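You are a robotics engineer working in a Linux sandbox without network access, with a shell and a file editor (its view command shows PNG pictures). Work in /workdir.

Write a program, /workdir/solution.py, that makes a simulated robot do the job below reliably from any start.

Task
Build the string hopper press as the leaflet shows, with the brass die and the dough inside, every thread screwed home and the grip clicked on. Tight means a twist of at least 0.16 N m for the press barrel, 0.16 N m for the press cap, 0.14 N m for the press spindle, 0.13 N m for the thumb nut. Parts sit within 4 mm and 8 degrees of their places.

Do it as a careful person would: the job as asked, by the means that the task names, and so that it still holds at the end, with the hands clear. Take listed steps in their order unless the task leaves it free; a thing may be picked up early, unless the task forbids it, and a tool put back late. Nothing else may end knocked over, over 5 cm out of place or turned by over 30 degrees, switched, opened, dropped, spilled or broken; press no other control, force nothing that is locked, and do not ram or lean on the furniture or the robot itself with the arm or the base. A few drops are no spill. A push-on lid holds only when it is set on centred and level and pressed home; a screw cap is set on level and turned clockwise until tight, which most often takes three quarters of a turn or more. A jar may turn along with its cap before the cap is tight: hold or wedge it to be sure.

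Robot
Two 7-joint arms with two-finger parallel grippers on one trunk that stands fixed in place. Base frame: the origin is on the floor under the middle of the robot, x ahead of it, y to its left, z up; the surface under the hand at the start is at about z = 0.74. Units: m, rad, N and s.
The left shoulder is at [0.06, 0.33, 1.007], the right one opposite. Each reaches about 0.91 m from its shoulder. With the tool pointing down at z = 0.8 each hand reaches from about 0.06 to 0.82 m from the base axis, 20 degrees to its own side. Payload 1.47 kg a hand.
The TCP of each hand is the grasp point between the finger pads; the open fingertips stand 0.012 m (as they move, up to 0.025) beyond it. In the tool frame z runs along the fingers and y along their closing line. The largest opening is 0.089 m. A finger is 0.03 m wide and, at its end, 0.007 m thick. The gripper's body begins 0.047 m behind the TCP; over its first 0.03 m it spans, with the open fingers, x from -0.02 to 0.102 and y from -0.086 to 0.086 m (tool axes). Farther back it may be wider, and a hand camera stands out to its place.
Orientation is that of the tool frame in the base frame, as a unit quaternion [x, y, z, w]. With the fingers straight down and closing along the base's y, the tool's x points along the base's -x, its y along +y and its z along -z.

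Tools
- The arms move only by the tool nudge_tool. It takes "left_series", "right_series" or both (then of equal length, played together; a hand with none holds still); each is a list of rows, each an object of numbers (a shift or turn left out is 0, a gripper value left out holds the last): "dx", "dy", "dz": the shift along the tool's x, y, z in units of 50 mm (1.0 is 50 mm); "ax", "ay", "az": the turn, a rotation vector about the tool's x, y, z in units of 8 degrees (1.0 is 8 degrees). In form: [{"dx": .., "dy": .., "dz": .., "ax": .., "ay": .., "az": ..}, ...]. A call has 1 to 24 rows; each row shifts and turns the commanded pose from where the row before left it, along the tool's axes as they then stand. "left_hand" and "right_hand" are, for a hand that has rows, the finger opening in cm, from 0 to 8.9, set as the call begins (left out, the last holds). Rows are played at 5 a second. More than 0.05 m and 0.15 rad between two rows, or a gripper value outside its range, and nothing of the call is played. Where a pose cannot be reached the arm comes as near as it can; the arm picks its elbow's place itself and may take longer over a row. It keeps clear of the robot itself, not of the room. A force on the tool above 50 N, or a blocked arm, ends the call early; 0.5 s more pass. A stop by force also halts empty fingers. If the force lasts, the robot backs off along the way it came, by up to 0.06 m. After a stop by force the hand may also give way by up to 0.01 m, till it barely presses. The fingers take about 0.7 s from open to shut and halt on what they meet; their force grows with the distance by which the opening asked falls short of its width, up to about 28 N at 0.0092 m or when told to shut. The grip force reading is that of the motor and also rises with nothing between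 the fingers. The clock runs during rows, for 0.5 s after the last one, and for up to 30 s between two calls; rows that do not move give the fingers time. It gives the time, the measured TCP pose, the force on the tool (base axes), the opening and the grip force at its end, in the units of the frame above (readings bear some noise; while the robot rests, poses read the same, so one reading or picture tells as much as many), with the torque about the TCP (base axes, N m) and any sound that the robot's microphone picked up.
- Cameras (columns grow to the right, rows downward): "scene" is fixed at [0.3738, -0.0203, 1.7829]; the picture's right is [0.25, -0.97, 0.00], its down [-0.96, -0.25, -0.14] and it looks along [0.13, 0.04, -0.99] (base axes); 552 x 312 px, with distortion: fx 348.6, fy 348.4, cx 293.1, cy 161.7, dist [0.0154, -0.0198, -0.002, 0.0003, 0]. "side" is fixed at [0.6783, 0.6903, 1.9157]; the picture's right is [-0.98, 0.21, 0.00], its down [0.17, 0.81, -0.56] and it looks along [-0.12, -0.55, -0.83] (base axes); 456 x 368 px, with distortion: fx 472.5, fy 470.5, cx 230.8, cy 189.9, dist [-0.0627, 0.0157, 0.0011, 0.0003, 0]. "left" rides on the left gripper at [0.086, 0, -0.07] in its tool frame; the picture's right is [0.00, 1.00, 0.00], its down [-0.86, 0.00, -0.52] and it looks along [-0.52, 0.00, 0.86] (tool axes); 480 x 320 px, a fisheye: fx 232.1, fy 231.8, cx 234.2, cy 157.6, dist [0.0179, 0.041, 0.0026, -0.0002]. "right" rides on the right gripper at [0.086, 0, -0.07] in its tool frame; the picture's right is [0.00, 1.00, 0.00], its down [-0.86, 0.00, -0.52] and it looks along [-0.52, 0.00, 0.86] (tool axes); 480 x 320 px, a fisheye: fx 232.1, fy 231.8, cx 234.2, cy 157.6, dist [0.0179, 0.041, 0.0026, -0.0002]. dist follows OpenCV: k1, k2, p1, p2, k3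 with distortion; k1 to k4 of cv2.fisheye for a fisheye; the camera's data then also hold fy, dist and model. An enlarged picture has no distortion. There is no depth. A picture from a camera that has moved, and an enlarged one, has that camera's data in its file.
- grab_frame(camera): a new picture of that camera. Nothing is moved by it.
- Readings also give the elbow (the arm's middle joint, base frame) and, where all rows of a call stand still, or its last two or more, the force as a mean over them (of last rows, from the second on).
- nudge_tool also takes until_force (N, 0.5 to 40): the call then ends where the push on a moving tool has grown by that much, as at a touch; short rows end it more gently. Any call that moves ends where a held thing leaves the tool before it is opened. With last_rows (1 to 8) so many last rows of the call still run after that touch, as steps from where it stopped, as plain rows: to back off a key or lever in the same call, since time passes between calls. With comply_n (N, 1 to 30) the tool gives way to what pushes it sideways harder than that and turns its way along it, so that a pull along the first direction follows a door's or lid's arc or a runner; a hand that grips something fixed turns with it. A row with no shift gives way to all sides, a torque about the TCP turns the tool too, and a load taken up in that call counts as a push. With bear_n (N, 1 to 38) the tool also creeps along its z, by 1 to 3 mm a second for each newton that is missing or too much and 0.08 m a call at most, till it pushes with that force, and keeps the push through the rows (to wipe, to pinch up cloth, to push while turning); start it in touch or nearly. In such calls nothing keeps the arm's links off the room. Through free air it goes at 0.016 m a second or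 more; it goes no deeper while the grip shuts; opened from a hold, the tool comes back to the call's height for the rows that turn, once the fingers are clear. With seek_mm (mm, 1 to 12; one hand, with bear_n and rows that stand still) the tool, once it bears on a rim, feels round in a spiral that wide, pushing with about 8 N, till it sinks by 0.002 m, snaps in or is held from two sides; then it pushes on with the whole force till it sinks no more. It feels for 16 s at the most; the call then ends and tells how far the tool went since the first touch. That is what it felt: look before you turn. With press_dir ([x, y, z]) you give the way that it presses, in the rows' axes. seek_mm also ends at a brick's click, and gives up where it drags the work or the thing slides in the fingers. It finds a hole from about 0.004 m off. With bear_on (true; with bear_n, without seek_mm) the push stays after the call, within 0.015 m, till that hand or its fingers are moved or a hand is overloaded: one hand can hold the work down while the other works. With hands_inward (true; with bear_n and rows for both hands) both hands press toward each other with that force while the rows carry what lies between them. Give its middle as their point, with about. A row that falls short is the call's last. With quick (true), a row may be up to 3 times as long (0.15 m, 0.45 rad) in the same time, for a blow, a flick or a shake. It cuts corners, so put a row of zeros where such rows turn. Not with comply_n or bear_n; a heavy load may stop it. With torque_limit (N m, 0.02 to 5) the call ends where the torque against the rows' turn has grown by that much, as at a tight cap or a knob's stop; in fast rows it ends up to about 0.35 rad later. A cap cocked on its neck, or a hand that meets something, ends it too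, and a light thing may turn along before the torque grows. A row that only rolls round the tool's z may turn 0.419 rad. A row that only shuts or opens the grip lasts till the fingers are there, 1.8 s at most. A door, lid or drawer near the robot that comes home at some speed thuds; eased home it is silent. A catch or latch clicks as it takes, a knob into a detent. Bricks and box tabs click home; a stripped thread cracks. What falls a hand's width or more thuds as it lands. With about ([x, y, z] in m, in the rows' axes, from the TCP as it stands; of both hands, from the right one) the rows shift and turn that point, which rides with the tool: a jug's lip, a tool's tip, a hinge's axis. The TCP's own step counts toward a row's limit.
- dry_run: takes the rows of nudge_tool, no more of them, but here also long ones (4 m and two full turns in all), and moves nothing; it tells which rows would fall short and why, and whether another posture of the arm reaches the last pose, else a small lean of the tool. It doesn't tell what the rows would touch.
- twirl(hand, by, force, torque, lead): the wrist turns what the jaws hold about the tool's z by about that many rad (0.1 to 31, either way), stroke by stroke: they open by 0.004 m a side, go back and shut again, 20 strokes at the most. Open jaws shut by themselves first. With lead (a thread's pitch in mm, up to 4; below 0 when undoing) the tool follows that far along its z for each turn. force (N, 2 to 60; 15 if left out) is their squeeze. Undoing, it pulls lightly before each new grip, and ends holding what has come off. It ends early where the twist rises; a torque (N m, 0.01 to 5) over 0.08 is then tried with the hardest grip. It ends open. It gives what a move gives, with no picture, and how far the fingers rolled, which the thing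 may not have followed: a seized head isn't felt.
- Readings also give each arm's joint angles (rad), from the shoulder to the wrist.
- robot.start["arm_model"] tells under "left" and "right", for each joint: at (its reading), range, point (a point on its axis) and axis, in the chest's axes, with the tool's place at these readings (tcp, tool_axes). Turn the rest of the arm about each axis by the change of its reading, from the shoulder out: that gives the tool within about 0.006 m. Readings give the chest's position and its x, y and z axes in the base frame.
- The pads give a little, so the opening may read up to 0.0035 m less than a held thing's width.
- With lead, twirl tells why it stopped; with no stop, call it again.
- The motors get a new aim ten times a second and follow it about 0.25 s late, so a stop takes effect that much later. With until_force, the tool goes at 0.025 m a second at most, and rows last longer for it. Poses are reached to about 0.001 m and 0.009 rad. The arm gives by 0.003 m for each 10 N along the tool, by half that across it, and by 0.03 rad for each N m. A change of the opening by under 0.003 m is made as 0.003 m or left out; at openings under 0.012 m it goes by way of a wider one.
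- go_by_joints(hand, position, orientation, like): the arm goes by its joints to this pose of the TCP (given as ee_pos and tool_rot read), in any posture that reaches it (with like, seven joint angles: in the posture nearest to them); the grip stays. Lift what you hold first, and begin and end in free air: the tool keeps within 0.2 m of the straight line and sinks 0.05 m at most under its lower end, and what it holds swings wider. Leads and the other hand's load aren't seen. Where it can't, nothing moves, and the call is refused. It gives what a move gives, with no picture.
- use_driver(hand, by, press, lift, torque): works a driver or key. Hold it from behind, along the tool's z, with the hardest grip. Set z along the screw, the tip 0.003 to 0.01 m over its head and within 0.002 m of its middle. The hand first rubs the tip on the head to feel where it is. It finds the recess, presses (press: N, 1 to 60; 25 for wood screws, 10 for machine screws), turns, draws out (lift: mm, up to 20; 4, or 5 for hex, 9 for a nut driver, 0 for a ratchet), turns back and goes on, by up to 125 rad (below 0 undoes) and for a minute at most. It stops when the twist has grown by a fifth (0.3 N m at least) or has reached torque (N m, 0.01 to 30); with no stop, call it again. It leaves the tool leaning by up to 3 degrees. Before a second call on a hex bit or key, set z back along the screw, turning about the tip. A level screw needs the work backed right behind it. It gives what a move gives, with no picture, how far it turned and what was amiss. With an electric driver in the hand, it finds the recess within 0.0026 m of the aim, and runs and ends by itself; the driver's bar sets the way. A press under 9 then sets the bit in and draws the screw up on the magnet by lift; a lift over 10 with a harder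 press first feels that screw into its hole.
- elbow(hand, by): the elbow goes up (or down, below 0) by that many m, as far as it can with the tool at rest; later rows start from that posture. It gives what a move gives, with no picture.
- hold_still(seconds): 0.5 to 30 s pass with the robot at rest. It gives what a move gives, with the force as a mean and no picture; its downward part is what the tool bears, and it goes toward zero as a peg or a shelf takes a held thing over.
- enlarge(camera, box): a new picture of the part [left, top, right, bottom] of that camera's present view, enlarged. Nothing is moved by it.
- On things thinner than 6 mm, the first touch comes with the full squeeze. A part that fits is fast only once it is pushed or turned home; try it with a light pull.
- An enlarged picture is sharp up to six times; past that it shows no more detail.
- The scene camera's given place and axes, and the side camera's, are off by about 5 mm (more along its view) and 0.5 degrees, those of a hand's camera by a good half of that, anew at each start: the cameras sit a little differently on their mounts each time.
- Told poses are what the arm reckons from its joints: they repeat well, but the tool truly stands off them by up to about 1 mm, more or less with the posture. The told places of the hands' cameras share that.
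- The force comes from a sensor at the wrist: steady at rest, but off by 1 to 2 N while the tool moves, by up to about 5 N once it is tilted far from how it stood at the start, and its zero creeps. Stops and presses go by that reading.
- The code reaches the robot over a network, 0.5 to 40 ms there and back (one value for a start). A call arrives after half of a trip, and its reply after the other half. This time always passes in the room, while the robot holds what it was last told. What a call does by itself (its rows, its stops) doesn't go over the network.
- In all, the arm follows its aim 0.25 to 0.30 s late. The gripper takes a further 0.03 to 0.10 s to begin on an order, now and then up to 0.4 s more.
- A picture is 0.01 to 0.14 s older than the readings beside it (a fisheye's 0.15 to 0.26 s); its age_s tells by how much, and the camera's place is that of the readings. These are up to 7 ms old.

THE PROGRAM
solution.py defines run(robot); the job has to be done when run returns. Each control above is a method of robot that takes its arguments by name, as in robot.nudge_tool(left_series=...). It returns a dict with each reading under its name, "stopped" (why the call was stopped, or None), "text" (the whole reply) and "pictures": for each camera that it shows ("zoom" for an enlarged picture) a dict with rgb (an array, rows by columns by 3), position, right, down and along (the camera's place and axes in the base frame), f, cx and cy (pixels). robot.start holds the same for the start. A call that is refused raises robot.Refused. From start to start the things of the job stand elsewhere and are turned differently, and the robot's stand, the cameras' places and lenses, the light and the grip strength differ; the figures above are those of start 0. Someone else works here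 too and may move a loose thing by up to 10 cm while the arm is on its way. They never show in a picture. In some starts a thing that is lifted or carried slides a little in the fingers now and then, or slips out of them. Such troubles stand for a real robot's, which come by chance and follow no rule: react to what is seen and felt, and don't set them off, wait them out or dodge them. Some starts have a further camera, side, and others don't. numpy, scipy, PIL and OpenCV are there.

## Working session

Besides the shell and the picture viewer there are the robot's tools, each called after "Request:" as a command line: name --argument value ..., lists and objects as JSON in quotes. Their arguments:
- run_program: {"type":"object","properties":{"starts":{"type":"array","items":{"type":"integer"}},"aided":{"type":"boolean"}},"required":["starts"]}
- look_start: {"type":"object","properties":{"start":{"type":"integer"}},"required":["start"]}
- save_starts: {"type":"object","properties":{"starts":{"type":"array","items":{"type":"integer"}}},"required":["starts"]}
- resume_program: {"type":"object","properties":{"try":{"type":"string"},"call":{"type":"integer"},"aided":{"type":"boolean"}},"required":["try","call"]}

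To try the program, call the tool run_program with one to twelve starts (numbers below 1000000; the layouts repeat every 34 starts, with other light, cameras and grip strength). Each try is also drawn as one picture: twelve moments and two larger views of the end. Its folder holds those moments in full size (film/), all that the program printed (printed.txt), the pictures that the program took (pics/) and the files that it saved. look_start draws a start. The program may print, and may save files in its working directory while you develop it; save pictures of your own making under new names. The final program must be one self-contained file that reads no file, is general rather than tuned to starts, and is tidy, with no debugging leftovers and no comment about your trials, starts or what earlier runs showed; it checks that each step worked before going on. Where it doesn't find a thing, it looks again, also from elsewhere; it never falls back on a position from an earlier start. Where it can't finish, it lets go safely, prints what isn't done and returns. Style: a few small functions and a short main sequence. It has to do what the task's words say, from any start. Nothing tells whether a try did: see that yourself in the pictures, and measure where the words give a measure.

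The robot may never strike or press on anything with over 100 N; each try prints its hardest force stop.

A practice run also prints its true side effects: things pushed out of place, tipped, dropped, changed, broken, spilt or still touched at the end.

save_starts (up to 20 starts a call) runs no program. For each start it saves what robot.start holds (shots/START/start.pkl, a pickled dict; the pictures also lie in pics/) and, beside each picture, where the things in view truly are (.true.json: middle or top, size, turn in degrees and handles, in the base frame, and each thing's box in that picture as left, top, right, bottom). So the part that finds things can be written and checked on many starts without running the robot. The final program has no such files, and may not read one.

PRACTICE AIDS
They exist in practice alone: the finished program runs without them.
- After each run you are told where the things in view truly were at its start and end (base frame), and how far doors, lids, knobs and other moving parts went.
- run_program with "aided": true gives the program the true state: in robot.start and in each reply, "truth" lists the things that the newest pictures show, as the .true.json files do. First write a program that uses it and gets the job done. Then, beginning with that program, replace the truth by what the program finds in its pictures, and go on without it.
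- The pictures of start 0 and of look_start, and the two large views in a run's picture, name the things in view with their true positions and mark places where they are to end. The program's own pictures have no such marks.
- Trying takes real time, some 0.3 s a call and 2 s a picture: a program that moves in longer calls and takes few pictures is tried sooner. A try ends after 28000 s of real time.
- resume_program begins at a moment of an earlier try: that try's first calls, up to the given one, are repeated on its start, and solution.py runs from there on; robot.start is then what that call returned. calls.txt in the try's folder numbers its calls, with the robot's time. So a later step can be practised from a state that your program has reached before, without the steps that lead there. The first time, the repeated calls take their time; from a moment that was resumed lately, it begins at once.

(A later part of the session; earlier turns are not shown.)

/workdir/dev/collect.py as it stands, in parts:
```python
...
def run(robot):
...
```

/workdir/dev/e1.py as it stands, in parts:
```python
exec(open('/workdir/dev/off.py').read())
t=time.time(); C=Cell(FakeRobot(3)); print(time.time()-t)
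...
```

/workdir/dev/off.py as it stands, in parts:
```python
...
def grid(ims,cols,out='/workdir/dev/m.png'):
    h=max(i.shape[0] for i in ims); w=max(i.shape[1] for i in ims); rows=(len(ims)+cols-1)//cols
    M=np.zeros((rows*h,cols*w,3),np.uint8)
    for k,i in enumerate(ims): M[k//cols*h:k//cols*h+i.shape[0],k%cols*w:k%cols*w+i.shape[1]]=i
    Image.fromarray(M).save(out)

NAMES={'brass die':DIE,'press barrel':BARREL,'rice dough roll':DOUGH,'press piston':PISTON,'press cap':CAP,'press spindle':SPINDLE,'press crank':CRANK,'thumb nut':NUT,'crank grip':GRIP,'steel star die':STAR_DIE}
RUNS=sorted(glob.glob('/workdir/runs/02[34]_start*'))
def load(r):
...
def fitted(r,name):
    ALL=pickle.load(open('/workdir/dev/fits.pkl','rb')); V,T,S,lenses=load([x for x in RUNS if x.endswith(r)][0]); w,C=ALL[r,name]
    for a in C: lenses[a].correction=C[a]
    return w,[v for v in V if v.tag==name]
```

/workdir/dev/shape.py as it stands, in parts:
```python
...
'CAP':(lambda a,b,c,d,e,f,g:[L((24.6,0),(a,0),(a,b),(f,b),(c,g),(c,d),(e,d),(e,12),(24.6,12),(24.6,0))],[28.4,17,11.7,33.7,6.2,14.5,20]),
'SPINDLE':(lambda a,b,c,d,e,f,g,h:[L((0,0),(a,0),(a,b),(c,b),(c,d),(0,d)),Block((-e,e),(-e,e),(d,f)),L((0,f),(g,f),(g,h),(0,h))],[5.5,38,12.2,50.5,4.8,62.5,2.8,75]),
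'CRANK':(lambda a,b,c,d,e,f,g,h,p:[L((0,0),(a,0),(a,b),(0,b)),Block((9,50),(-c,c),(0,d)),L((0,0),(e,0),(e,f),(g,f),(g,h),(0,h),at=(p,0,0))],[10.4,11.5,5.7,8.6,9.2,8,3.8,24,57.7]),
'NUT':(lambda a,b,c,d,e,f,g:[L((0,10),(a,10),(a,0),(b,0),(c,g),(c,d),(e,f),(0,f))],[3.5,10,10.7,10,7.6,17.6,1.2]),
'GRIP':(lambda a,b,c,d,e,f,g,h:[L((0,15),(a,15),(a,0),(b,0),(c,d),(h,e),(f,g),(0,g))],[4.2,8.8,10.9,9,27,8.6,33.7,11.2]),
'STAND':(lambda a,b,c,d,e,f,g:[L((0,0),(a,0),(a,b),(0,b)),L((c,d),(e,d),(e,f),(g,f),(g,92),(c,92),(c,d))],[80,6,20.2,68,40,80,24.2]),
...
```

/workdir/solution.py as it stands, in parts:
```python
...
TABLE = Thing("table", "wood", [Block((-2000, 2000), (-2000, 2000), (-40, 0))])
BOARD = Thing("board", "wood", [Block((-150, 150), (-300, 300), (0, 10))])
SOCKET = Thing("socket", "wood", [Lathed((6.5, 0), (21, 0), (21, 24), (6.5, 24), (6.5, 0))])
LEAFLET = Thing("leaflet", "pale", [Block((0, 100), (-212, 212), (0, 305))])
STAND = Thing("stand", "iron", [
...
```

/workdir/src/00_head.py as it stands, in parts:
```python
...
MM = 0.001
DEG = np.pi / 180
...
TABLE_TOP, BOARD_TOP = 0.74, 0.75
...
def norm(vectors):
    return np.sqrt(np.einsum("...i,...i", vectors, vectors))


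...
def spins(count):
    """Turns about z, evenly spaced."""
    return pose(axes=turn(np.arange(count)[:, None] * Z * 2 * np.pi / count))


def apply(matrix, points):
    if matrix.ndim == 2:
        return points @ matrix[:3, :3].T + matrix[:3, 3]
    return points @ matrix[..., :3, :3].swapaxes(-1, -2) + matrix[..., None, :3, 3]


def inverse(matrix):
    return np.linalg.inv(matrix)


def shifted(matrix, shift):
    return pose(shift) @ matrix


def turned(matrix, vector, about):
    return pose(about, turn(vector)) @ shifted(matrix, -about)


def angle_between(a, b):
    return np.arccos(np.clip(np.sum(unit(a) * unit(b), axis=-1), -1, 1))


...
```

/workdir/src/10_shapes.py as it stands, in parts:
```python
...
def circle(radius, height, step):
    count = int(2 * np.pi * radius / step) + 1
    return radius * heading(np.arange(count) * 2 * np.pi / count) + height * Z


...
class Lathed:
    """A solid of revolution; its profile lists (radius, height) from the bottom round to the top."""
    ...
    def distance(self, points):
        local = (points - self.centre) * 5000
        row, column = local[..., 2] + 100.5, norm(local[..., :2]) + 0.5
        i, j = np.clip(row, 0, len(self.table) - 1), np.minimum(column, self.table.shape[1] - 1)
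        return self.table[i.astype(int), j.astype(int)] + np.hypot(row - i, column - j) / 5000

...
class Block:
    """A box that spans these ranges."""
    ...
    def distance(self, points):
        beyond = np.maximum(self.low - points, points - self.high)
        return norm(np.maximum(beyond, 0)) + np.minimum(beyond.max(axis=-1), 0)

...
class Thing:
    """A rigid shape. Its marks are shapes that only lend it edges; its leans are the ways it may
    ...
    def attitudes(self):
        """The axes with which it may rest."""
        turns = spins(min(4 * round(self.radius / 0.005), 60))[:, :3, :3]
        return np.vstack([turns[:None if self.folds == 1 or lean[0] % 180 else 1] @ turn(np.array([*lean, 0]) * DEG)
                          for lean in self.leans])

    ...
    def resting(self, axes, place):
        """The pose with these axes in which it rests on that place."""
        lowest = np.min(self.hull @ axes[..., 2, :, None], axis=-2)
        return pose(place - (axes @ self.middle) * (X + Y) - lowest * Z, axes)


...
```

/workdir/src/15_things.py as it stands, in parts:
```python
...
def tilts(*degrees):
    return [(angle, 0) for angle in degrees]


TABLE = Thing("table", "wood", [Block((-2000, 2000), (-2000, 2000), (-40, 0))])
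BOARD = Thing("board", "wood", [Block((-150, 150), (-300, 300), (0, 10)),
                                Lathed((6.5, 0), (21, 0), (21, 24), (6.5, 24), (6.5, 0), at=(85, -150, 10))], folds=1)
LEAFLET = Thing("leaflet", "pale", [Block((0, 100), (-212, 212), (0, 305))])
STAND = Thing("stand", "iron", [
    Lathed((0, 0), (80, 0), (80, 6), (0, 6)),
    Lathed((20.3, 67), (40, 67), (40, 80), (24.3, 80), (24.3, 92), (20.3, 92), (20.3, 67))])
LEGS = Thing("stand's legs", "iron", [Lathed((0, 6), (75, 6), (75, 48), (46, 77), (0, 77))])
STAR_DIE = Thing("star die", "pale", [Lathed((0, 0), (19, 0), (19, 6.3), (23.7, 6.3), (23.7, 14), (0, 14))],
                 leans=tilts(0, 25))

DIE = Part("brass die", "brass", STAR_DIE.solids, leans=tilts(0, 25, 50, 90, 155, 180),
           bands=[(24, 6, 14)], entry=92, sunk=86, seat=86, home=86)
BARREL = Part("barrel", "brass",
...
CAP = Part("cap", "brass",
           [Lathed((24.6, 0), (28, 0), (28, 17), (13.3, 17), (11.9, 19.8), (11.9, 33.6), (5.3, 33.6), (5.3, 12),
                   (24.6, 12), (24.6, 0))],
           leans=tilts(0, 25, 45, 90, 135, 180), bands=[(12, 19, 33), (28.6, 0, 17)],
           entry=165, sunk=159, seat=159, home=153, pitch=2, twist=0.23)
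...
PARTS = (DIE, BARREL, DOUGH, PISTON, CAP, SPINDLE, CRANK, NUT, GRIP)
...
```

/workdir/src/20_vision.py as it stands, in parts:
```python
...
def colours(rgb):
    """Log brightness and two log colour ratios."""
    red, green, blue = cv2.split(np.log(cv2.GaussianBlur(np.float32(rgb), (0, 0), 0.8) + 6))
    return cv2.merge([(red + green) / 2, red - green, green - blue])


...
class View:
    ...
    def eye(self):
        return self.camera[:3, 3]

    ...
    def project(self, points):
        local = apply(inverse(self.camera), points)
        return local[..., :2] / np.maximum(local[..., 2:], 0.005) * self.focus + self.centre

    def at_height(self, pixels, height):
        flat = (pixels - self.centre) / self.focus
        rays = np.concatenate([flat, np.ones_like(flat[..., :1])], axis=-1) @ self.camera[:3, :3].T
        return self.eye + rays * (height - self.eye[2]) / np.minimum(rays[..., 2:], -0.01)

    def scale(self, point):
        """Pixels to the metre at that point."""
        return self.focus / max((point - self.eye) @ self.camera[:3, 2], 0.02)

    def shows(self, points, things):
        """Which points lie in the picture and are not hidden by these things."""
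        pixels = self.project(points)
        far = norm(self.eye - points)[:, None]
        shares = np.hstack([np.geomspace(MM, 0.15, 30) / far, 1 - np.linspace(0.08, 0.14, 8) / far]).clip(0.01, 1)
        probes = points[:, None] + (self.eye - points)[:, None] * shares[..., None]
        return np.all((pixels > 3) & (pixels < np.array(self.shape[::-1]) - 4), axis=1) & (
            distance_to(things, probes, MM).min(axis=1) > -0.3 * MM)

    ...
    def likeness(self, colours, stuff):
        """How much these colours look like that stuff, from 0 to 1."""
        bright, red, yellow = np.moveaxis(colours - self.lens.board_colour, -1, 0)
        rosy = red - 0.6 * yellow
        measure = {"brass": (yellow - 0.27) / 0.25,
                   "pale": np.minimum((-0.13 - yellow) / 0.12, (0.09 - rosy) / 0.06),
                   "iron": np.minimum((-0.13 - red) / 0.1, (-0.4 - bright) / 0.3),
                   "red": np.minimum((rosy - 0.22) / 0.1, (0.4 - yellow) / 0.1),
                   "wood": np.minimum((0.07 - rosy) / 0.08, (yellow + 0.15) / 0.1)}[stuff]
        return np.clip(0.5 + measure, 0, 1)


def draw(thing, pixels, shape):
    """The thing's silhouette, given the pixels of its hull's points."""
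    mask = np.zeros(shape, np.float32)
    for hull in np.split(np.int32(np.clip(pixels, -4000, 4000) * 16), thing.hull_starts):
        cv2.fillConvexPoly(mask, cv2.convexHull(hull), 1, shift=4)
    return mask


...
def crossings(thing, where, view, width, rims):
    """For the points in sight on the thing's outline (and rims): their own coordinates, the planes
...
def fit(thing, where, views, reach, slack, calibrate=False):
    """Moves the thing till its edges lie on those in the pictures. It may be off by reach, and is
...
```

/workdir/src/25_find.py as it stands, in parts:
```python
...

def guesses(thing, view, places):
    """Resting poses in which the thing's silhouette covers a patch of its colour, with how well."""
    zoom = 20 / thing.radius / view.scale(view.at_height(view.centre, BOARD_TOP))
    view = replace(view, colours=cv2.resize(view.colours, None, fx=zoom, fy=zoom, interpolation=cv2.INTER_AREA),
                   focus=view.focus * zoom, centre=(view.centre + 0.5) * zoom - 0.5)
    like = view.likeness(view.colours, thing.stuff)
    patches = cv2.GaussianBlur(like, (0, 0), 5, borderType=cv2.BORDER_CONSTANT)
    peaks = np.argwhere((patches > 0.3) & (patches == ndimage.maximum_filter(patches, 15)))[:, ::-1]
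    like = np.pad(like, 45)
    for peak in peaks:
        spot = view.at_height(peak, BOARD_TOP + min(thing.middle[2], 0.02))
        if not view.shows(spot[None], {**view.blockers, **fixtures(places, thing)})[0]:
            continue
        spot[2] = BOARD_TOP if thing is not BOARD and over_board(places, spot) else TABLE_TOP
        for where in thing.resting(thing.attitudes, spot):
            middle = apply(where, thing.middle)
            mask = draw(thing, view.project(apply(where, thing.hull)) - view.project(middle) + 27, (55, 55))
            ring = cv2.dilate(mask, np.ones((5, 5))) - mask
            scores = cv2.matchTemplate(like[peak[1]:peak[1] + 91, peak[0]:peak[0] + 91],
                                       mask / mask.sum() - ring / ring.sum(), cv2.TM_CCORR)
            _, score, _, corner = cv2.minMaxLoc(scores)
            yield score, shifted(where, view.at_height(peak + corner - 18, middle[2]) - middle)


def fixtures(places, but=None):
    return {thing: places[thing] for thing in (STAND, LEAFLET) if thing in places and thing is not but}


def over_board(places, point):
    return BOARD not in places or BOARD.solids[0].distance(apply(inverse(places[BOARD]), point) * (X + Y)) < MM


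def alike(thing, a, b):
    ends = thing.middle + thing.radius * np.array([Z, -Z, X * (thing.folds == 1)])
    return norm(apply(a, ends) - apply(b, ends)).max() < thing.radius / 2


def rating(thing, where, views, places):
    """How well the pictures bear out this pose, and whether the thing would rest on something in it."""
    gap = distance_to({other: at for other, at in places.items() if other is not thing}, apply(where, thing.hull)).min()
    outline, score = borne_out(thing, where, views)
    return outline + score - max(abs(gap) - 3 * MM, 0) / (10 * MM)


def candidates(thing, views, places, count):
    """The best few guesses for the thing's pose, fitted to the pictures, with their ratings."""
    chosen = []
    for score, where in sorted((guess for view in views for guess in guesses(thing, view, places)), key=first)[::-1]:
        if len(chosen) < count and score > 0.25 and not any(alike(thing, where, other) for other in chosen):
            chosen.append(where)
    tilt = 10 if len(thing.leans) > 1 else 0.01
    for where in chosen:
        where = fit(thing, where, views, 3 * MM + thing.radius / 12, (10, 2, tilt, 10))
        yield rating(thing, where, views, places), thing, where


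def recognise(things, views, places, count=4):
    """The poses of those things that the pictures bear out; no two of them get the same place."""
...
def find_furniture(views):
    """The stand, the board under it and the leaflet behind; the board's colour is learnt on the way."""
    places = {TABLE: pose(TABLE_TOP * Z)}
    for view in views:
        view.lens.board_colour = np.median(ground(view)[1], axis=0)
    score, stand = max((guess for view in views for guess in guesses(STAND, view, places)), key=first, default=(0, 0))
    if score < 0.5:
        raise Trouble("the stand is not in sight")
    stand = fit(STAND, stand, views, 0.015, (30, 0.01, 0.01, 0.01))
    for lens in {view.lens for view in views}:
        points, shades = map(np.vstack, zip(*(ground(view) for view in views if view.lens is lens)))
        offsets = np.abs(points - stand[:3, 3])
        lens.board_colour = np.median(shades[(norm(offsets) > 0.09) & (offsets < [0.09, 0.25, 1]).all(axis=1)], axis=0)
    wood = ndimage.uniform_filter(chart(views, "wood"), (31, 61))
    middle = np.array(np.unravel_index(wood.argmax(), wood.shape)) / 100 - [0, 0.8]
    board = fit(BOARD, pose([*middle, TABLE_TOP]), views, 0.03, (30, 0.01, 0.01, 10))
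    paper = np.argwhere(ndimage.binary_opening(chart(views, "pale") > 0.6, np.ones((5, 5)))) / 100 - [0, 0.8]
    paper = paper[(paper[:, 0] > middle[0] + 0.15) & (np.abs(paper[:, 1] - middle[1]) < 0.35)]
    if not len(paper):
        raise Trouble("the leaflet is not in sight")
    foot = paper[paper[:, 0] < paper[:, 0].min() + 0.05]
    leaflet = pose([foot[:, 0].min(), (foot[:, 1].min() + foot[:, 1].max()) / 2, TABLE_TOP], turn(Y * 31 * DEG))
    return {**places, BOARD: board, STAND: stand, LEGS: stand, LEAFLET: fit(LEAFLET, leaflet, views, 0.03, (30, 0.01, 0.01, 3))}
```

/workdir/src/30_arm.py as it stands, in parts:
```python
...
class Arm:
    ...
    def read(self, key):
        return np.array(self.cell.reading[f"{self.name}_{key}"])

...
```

View /workdir/dev/m.png

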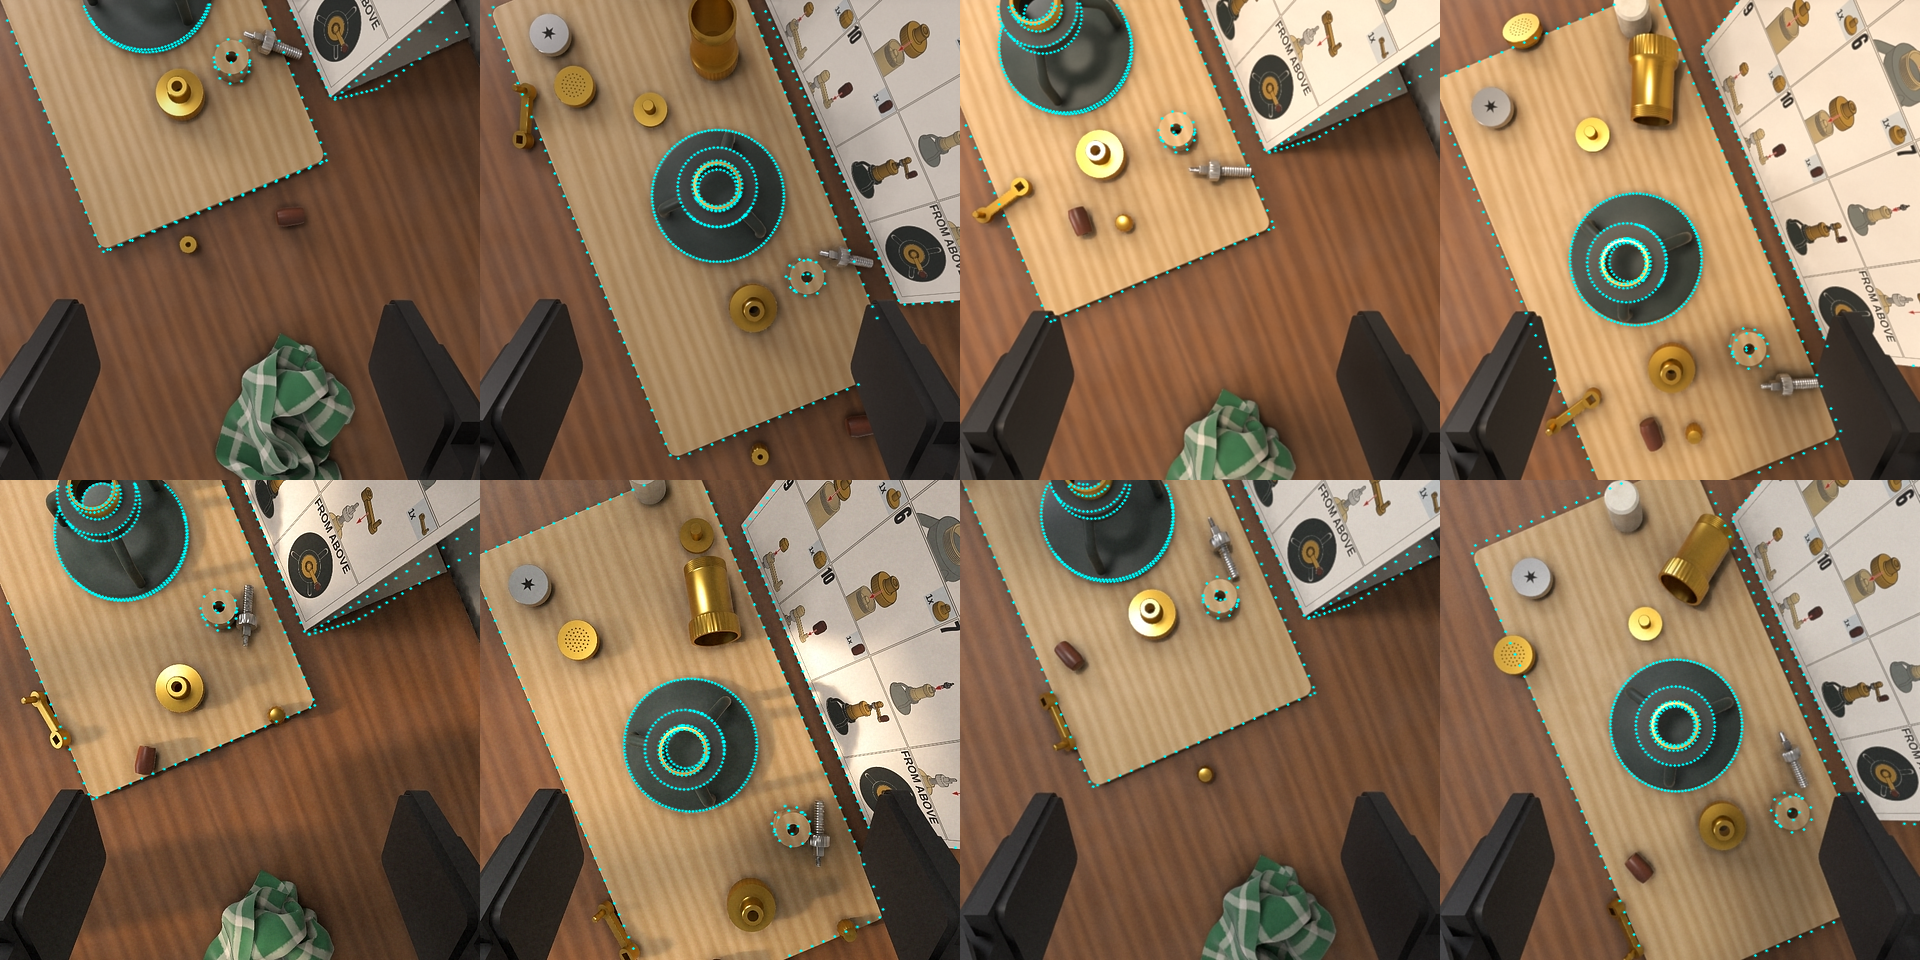

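```bash
cd /workdir; python - <<'E'
def rep(a,b):
    global s
    assert a in s,a
    s=s.replace(a,b)
s=open('/workdir/src/15_things.py').read()
rep('''BOARD = Thing("board", "wood", [Block((-150, 150), (-300, 300), (0, 10)),
                                Lathed((6.5, 0), (21, 0), (21, 24), (6.5, 24), (6.5, 0), at=(85, -150, 10))], folds=1)
''','''BOARD = Thing("board", "wood", [Block((-150, 150), (-300, 300), (0, 10))])
SOCKET = Thing("board's socket", "wood", [Lathed((6.5, 0), (22, 0), (22, 24), (6.5, 24), (6.5, 0), at=(85, -150, 10))])
''')
open('/workdir/src/15_things.py','w').write(s)
s=open('/workdir/src/25_find.py').read()
rep('''        if not view.shows(spot[None], {**view.blockers, **fixtures(places, thing)})[0]:''','''        if not view.shows(spot[None], {other: at for other, at in view.blockers.items() if other is not SOCKET})[0]:''')
rep("BOARD_TOP if thing is not BOARD and over_board(places, spot) else TABLE_TOP","floor(places, spot)")
a=s.index("def fixtures"); b=s.index("def alike")
s=s[:a]+'''def floor(places, point):
    """The height of the board or the table under this point."""
    on_board = BOARD not in places or BOARD.distance(apply(inverse(places[BOARD]), point) * (X + Y)) < MM
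    return BOARD_TOP if on_board else TABLE_TOP


def opaque(places):
    return {thing: where for thing, where in places.items() if thing not in (TABLE, BOARD, LEGS)}


'''+s[b:]
rep('''    return {**places, BOARD: board, STAND: stand, LEGS: stand, LEAFLET: fit(LEAFLET, leaflet, views, 0.03, (30, 0.01, 0.01, 3))}''','''    leaflet = fit(LEAFLET, leaflet, views, 0.03, (30, 0.01, 0.01, 3))
    return {**places, BOARD: board, SOCKET: board, STAND: stand, LEGS: stand, LEAFLET: leaflet}''')
open('/workdir/src/25_find.py','w').write(s)
s=open('/workdir/dev/off.py').read()
s+='''
def prepared(r):
    V,T,S,lenses=load(r); P=find_furniture(V[:3])
    for arm in lenses: w=fit(STAND,P[STAND],[v for v in V if v.tag=='calib' and v.arm==arm],10*MM,(20,1,0.05,0.01),True)
    P=find_furniture(V[:3])
    for v in V: v.blockers.update(opaque(P))
    return V,T,P,lenses
'''
open('/workdir/dev/off.py','w').write(s)
E
cat > dev/t_survey.py <<'E'
import sys; sys.path.insert(0,'/workdir/dev')
from off import *
for r in RUNS[int(sys.argv[1])::2]:
    V,T,P,lenses=prepared(r); t=time.time()
    F=recognise([*PARTS,STAR_DIE],V[:3],P); out=[]
    for n,part in NAMES.items():
        if part not in F: out.append(part.name[-5:]+' NONE'); continue
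        w=F[part]; e=norm(apply(w,part.middle)-T[n]['centre'])*1000; dt=angle_between(w[:3,2],Z)/DEG-T[n]['tilt']
        out.append(f"{part.name[-5:]} {rating(part,w,V[:3],P):.1f}"+(f" e{e:.0f}" if e>4.5 else '')+(f" t{dt:+.0f}" if abs(dt)>12 else ''))
    print(r[-2:],' | '.join(out),f'{time.time()-t:.0f}s')
E
export OMP_NUM_THREADS=1 OPENBLAS_NUM_THREADS=1; (python dev/t_survey.py 0 & python dev/t_survey.py 1; wait)
```

```text
Still running in the background as job /tmp/bash_jobs.1000/50d6114a47c5 (pid 3677).
```

```bash
cat /tmp/bash_jobs.1000/50d6114a47c5/std*; top -bn1 | head -12; free -m
```

```text
top - 04:20:09 up  2:28,  0 users,  load average: 2.18, 1.97, 1.29
Tasks: 84 total, 3 running, 81 sleep, 0 d-sleep, 0 stopped, 0 zombie
%Cpu(s):100.0 us,  0.0 sy,  0.0 ni,  0.0 id,  0.0 wa,  0.0 hi,  0.0 si,  0.0 st 
MiB Mem :   3984.7 total,   2825.7 free,   1046.8 used,    335.4 buff/cache     
MiB Swap:      0.0 total,      0.0 free,      0.0 used.   2937.9 avail Mem 

  PID USER      PR  NI    VIRT    RES    SHR S  %CPU  %MEM     TIME+ COMMAND
 3683 agent     20   0  788368 408684  51924 R 101.7  10.0   9:39.63 python3.13
 3682 agent     20   0  799680 419960  51768 R  96.9  10.3   9:39.26 python3.13
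    1 root      10 -10   65700  13580  10132 S   0.0   0.3   0:24.33 process_a+
    2 root      20   0       0      0      0 S   0.0   0.0   0:00.00 kthreadd
    3 root      20   0       0      0      0 S   0.0   0.0   0:00.00 pool_work+
               total        used        free      shared  buff/cache   available
Mem:            3984        1046        2825          13         335        2937
Swap:              0           0           0
```

```bash
kill -- -$(cat /tmp/bash_jobs.1000/50d6114a47c5/pid); cd /workdir; cat > dev/t5.py <<'E'
import sys; sys.path.insert(0,'/workdir/dev')
from off import *
V,T,P,lenses=prepared(RUNS[0])
for part in PARTS:
    t=time.time(); g=list(guesses(part,V[2],P)); print(part.name,len(g)//len(part.attitudes),len(part.attitudes),round(time.time()-t,2),flush=True)
import cProfile,pstats
cProfile.run('list(guesses(CAP,V[2],P))','/tmp/p'); pstats.Stats('/tmp/p').sort_stats('tottime').print_stats(6)
E
export OMP_NUM_THREADS=1 OPENBLAS_NUM_THREADS=1; timeout 200 python dev/t5.py | cut -c1-150
```

```text
brass die 17 82 0.99
barrel 7 42 0.22
dough 38 49 1.73
piston 121 62 5.05
cap 9 114 0.7
spindle 7 97 0.46
crank 8 384 2.01
thumb nut 4360 38 120.11
grip 1 50 0.11
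Mon Dec 28 04:22:29 2026    /tmp/p

         191511 function calls in 0.897 seconds

   Ordered by: internal time
   List reduced from 181 to 6 due to restriction <6>

   ncalls  tottime  percall  cumtime  percall filename:lineno(function)
     1026    0.595    0.001    0.595    0.001 {matchTemplate}
     9234    0.034    0.000    0.034    0.000 {convexHull}
     9234    0.031    0.000    0.031    0.000 {fillConvexPoly}
     1027    0.028    0.000    0.896    0.001 /workdir/src/25_find.py:5(guesses)
     4188    0.024    0.000    0.024    0.000 /workdir/src/00_head.py:63(apply)
     2064    0.021    0.000    0.067    0.000 /workdir/src/20_vision.py:44(project)
```

```bash
cd /workdir; python - <<'E'
def rep(a,b):
    global s
    assert a in s,a
    s=s.replace(a,b)
s=open('/workdir/src/25_find.py').read()
a=s.index("def guesses"); b=s.index("def floor")
s=s[:a]+'''def guesses(thing, view, places):
    """Resting poses in which the thing's silhouette covers a patch of its colour, with how well."""
    zoom = 16 / thing.radius / view.scale(view.at_height(view.centre, BOARD_TOP))
    view = replace(view, colours=cv2.resize(view.colours, None, fx=zoom, fy=zoom, interpolation=cv2.INTER_AREA),
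                   focus=view.focus * zoom, centre=(view.centre + 0.5) * zoom - 0.5)
    like = view.likeness(view.colours, thing.stuff)
    patches = cv2.GaussianBlur(like, (0, 0), 4) - cv2.GaussianBlur(like, (0, 0), 12)
    peaks = np.argwhere((patches > 0.1) & (patches == ndimage.maximum_filter(patches, 13)))
    peaks = peaks[np.argsort(-patches[tuple(peaks.T)]), ::-1]
    spots = view.at_height(peaks, BOARD_TOP + min(thing.middle[2], 0.02))
    seen = view.shows(spots, {other: at for other, at in view.blockers.items() if other is not SOCKET})
    like = np.pad(like, 35)
    for peak, spot in zip(peaks[seen][:12], spots[seen]):
        for where in thing.resting(thing.attitudes, np.r_[spot[:2], floor(places, spot)]):
            middle = apply(where, thing.middle)
            mask = draw(thing, view.project(apply(where, thing.hull)) - view.project(middle) + 22, (45, 45))
            ring = cv2.dilate(mask, np.ones((5, 5))) - mask
            scores = cv2.matchTemplate(like[peak[1]:peak[1] + 71, peak[0]:peak[0] + 71],
                                       mask / mask.sum() - ring / ring.sum(), cv2.TM_CCORR)
            _, score, _, corner = cv2.minMaxLoc(scores)
            yield score, shifted(where, view.at_height(peak + corner - 13, middle[2]) - middle)


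'''+s[b:]
open('/workdir/src/25_find.py','w').write(s)
s=open('/workdir/src/10_shapes.py').read()
rep("spins(min(4 * round(self.radius / 0.005), 60))","spins(4 * round(self.radius / 0.005))")
rep("None if self.folds == 1 or lean[0] % 180 else 1","None if self.folds == 1 or lean[0] % 180 else 1")
open('/workdir/src/10_shapes.py','w').write(s)
s=open('/workdir/src/20_vision.py').read()
rep("        pixels = self.project(points)\n        far","        pixels = self.project(points)\n        far")
open('/workdir/src/20_vision.py','w').write(s)
E
sed -i "s/f'{time.time()-t:.0f}s')/f'{time.time()-t:.0f}s',flush=True)/" dev/t_survey.py
export OMP_NUM_THREADS=1 OPENBLAS_NUM_THREADS=1; (timeout 400 python dev/t_survey.py 0 & timeout 400 python dev/t_survey.py 1; wait)
```

```text
41 s die 1.9 | arrel 2.1 | dough 0.9 e152 t+83 | iston 2.0 | cap 2.2 | indle 1.6 | crank 2.3 | b nut 2.0 | grip 1.4 | r die 1.8 e150 t+39 17s
35 s die 0.5 e152 | arrel 1.6 | dough 1.6 | iston 1.7 | cap 1.9 | indle 1.7 | crank 2.1 | b nut 1.8 | grip 1.7 | r die 1.7 18s
39 s die 1.8 e9 t+163 | arrel 1.8 | dough 1.8 | iston 2.0 | cap 2.2 | indle 1.6 | crank 2.2 | b nut 1.9 | grip 1.7 t+37 | r die 1.7 17s
42 s die 1.7 | arrel 1.8 | dough 1.7 | iston 1.8 | cap 2.1 | indle 1.5 | crank 2.2 | b nut 1.8 | grip 1.7 t+12 | r die 1.8 17s
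44 s die 1.9 | arrel 2.2 | dough 1.8 e6 | iston 2.1 | cap 2.2 | indle 1.3 | crank 1.7 | b nut 1.9 | grip 1.4 t+16 | r die 1.8 e5 17s
50 s die 1.9 | arrel 1.8 | dough 1.9 | iston 2.0 | cap 2.2 | indle 1.4 | crank 2.1 | b nut 1.8 t+77 | grip 1.5 t+41 | r die 1.7 17s
51 s die 1.3 | arrel 1.7 | dough 1.6 | iston 1.8 | cap 2.0 | indle 1.0 e471 | crank 2.1 | b nut 1.8 | grip 1.8 t+32 | r die 1.7 16s
55 s die 1.8 | arrel 1.7 | dough 1.8 | iston 2.0 | cap 2.2 | indle 2.1 | crank 2.1 | b nut 1.9 t+83 | grip 1.5 | r die 1.7 18s
56 s die 1.8 e9 t+144 | arrel 1.8 | dough 1.9 | iston 2.0 | cap 2.4 | indle 1.7 | crank 2.2 | b nut 1.8 | grip 1.7 t+15 | r die 1.7 e5 18s
64 s die 1.8 | arrel 1.7 | dough 1.7 | iston 2.0 | cap 2.0 | indle 1.7 | crank 1.9 | b nut 1.8 t-17 | grip 1.6 t+15 | r die 1.7 17s
65 s die 2.0 | arrel 2.0 | dough 1.8 | iston 2.1 | cap 2.2 | indle 1.5 | crank 2.1 | b nut 2.0 | grip 1.6 t+26 | r die 1.8 16s
```

```bash
cd /workdir; python - <<'E'
def rep(a,b):
    global s
    assert a in s,a
    s=s.replace(a,b)
s=open('/workdir/src/20_vision.py').read()
rep('''        rosy = red - 0.6 * yellow
        measure = {"brass": (yellow - 0.27) / 0.25,''','''        rosy, glare = red - 0.6 * yellow, (colours[..., 0] - np.log(245)) / 0.05
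        measure = {"brass": np.maximum((yellow - 0.27) / 0.25, np.minimum(glare, (yellow + 0.15) / 0.1)),''')
open('/workdir/src/20_vision.py','w').write(s)
s=open('/workdir/src/15_things.py').read()
rep(''',
                 leans=tilts(0, 25))

DIE''',''')

DIE''')
open('/workdir/src/15_things.py','w').write(s)
s=open('/workdir/src/25_find.py').read()
rep('''    for where in chosen:
        where = fit(thing, where, views, 3 * MM + thing.radius / 12, (10, 2, tilt, 10))
        yield rating(thing, where, views, places), thing, where
''','''    rated = []
    for k in range(len(chosen) + (tilt > 1 and len(chosen) > 0)):
        where = chosen[k] if k < len(chosen) else flipped(thing, max(rated, key=first)[2])
        where = fit(thing, where, views, 3 * MM + thing.radius / 12, (10, 2, tilt, 10))
        rated.append((rating(thing, where, views, places), thing, where))
    return rated


def flipped(thing, where):
    """The pose end for end."""
    return where @ turned(np.eye(4), np.pi * (Z if thing.folds == 1 else X), thing.middle)
''')
open('/workdir/src/25_find.py','w').write(s)
E
cat > dev/t_close.py <<'E'
import sys; sys.path.insert(0,'/workdir/dev')
from off import *
ALL={}
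for r in RUNS[int(sys.argv[1])::2]:
    V,T,P,lenses=prepared(r); out=[]; t=time.time()
    for n,part in NAMES.items():
        vs=[v for v in V if v.tag==part.name][:int(sys.argv[2])]
        if not vs: continue
        c=sorted(candidates(part,vs,P,5),key=first)[::-1]
        if not c: out.append(part.name+' NONE'); continue
        s,_,w=c[0]; ALL[r[-2:],part.name]=(w,{a:l.correction for a,l in lenses.items()})
        s2=max([x[0] for x in c if angle_between(x[2][:3,2],w[:3,2])>0.5],default=0)
        e=norm(apply(w,part.middle)-T[n]['centre'])*1000; dt=angle_between(w[:3,2],Z)/DEG-T[n]['tilt']
        out.append(f"{part.name[-5:]} {s:.1f}/{s2:.1f}"+(f" e{e:.0f}" if e>3.5 else '')+(f" t{dt:+.0f}" if abs(dt)>3 else ''))
    print(r[-2:],' | '.join(out),f'{time.time()-t:.0f}s',flush=True)
pickle.dump(ALL,open(f'dev/fits{sys.argv[1]}.pkl','wb'))
E
cat > dev/close.sh <<'E'
cd /workdir; export OMP_NUM_THREADS=1 OPENBLAS_NUM_THREADS=1; (timeout 500 python dev/t_close.py 0 $1 & timeout 500 python dev/t_close.py 1 $1; wait)
python -c "
import pickle; a=pickle.load(open('dev/fits0.pkl','rb')); a.update(pickle.load(open('dev/fits1.pkl','rb'))); pickle.dump(a,open('dev/fits.pkl','wb'))"
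E
sh dev/close.sh 2
```

```text
Traceback (most recent call last):
  File "/workdir/dev/t_close.py", line 9, in <module>
    c=sorted(candidates(part,vs,P,5),key=first)[::-1]
             ~~~~~~~~~~^^^^^^^^^^^^^
  File "/workdir/src/25_find.py", line 53, in candidates
    for score, where in sorted((guess for view in views for guess in guesses(thing, view, places)), key=first)[::-1]:
                        ~~~~~~^^^^^^^^^^^^^^^^^^^^^^^^^^^^^^^^^^^^^^^^^^^^^^^^^^^^^^^^^^^^^^^^^^^^^^^^^^^^^^^^
  File "/workdir/src/25_find.py", line 53, in <genexpr>
    for score, where in sorted((guess for view in views for guess in guesses(thing, view, places)), key=first)[::-1]:
                                                                     ~~~~~~~^^^^^^^^^^^^^^^^^^^^^
  File "/workdir/src/25_find.py", line 22, in guesses
    scores = cv2.matchTemplate(like[peak[1]:peak[1] + 71, peak[0]:peak[0] + 71],
cv2.error: OpenCV(4.12.0) /io/opencv/modules/imgproc/src/templmatch.cpp:1168: error: (-215:Assertion failed) (depth == CV_8U || depth == CV_32F) && type == _templ.type() && _img.dims() <= 2 in function 'matchTemplate'

Traceback (most recent call last):
  File "/workdir/dev/t_close.py", line 9, in <module>
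    c=sorted(candidates(part,vs,P,5),key=first)[::-1]
             ~~~~~~~~~~^^^^^^^^^^^^^
  File "/workdir/src/25_find.py", line 53, in candidates
    for score, where in sorted((guess for view in views for guess in guesses(thing, view, places)), key=first)[::-1]:
                        ~~~~~~^^^^^^^^^^^^^^^^^^^^^^^^^^^^^^^^^^^^^^^^^^^^^^^^^^^^^^^^^^^^^^^^^^^^^^^^^^^^^^^^
  File "/workdir/src/25_find.py", line 53, in <genexpr>
    for score, where in sorted((guess for view in views for guess in guesses(thing, view, places)), key=first)[::-1]:
                                                                     ~~~~~~~^^^^^^^^^^^^^^^^^^^^^
  File "/workdir/src/25_find.py", line 22, in guesses
    scores = cv2.matchTemplate(like[peak[1]:peak[1] + 71, peak[0]:peak[0] + 71],
cv2.error: OpenCV(4.12.0) /io/opencv/modules/imgproc/src/templmatch.cpp:1168: error: (-215:Assertion failed) (depth == CV_8U || depth == CV_32F) && type == _templ.type() && _img.dims() <= 2 in function 'matchTemplate'

Traceback (most recent call last):
  File "<string>", line 2, in <module>
    import pickle; a=pickle.load(open('dev/fits0.pkl','rb')); a.update(pickle.load(open('dev/fits1.pkl','rb'))); pickle.dump(a,open('dev/fits.pkl','wb'))
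                                 ~~~~^^^^^^^^^^^^^^^^^^^^^^
FileNotFoundError: [Errno 2] No such file or directory: 'dev/fits0.pkl'
```

```bash
cd /workdir; sed -i 's/(colours\[..., 0\] - np.log(245)) \/ 0.05/(colours[..., 0] - 5.5) \/ 0.05/' src/20_vision.py; sh dev/close.sh 2 2>&1 | tail -12
```

```text
41 s die 1.8/1.4 | arrel 1.9/0.7 | dough 1.8/1.8 | iston 2.1/1.7 | cap 2.1/1.0 | indle 1.0/0.4 | crank 1.8/0.7 | b nut 1.7/1.2 t-3 | grip 1.2/1.2 t+5 8s
35 s die 1.9/1.6 | arrel 1.6/0.7 | dough 1.8/1.8 | iston 2.1/1.8 | cap 2.1/1.1 | indle 1.1/0.5 | crank 2.1/1.3 | b nut 1.4/1.1 | grip 0.9/0.8 t-5 9s
39 s die 1.9/1.5 | arrel 1.7/0.7 | dough 1.9/1.9 t+180 | iston 2.0/1.7 | cap 2.0/1.2 | indle 1.2/0.5 | crank 2.0/1.1 | b nut 1.6/1.3 | grip 1.1/1.0 8s
42 s die 1.9/1.5 | arrel 1.8/0.7 e4 | dough 1.6/1.6 | iston 2.1/1.7 | cap 2.1/0.9 | indle 1.1/0.4 | crank 2.1/1.0 | b nut 1.3/0.9 | grip 1.0/1.0 t+3 8s
44 s die 1.8/0.9 | arrel 2.0/0.6 | dough 1.9/1.9 | iston 2.1/1.8 | cap 2.1/1.1 | indle 1.1/0.5 | crank 2.2/1.4 | b nut 1.5/1.1 | grip 1.2/1.2 8s
50 s die 1.8/1.4 | arrel 1.7/0.9 | dough 1.9/1.9 | iston 2.1/1.8 | cap 2.0/1.0 | indle 1.0/0.4 | crank 1.9/0.6 | b nut 1.4/1.3 | grip 1.1/1.1 8s
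55 s die 1.8/1.3 | arrel 1.6/0.9 | dough 2.0/2.0 | iston 2.1/1.8 | cap 2.1/1.0 | indle 1.5/0.2 | crank 2.2/0.0 | b nut 1.5/1.1 | grip 0.9/0.9 t-4 7s
51 s die 2.0/1.4 | arrel 1.8/0.7 | dough 1.8/1.8 | iston 2.0/1.7 | cap 2.1/1.2 | indle 0.6/0.5 e25 t+4 | crank 2.2/1.3 | b nut 1.5/1.2 t+3 | grip 1.2/1.1 8s
56 s die 1.9/1.5 | arrel 1.7/0.7 | dough 1.9/1.9 | iston 2.1/1.7 | cap 2.1/1.1 | indle 1.1/0.7 | crank 2.1/0.8 | b nut 1.3/0.9 | grip 1.0/0.9 7s
64 s die 2.0/1.5 | arrel 1.9/0.7 | dough 1.9/1.9 | iston 2.1/1.8 | cap 2.1/1.1 | indle 1.2/0.6 | crank 2.0/0.7 | b nut 1.4/1.1 | grip 0.9/0.9 7s
65 s die 1.9/1.2 | arrel 1.7/0.6 | dough 1.5/1.5 t+180 | iston 2.0/1.5 | cap 2.0/1.0 | indle 1.1/0.4 | crank 2.0/0.9 | b nut 1.9/1.3 | grip 1.0/1.0 7s
```

```bash
cd /workdir; export OMP_NUM_THREADS=1 OPENBLAS_NUM_THREADS=1; sh dev/close.sh 3 > /tmp/c3.txt; sed -i "s/\[5.5,38,12.2,50.5,4.8,62.5,2.8,75\]/[5.8,39,12,51,4.6,62,2.6,74.5]/; s/\[4.2,8.8,10.9,9,27,8.6,33.7,11.2\]/[4.1,8.8,10.7,7.4,25.5,8.6,33.6,10.8]/" dev/shape.py; (python dev/shape.py SPINDLE & python dev/shape.py GRIP; wait)
cat > dev/t2.py <<'E'
import sys; sys.path.insert(0,'/workdir/dev')
from off import *
ims=[]
for r,p in [a.split(':') for a in sys.argv[1:]]:
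    part=globals()[p]; w,vs=fitted(r,part.name)
    for v in vs:
        pts,px,ac,off,ev,o=crossings(part,w,v,0,True); sh=(ev*np.exp(-0.5*(off/2)**2)).max(1)
        c=apply(w,part.middle); h=part.radius*v.scale(c)*1.15; p0=v.project(c); k=300/(2*h); A=np.array([[k,0,150-k*p0[0]],[0,k,150-k*p0[1]]])
        im=cv2.warpAffine(v.rgb,A,(300,300),flags=cv2.INTER_CUBIC); im=np.uint8(255*(im/255)**0.7)
        for (x,y),s in zip(px@A[:,:2].T+A[:,2],sh): cv2.circle(im,(int(x*16),int(y*16)),18,(int(255*(1-s)),int(255*s),255 if s<0.3 else 0),-1,cv2.LINE_AA,4)
        ims+=[im,np.uint8(255*cv2.warpAffine(v.likeness(v.colours,part.stuff),A,(300,300)))[...,None].repeat(3,2)]
grid(ims,6)
E
python dev/t2.py 55:GRIP 50:GRIP 41:SPINDLE
```

```text
GRIP 11 [ 4.1  9.2 10.4  6.7 25.1  8.6 32.8 10.9] 0.082 gap  [0.5 0.6]
SPINDLE 11 [ 5.7 39.  11.9 51.   4.3 62.4  2.6 73.1] 0.034 gap 0.77 [0.5 0.7]
```

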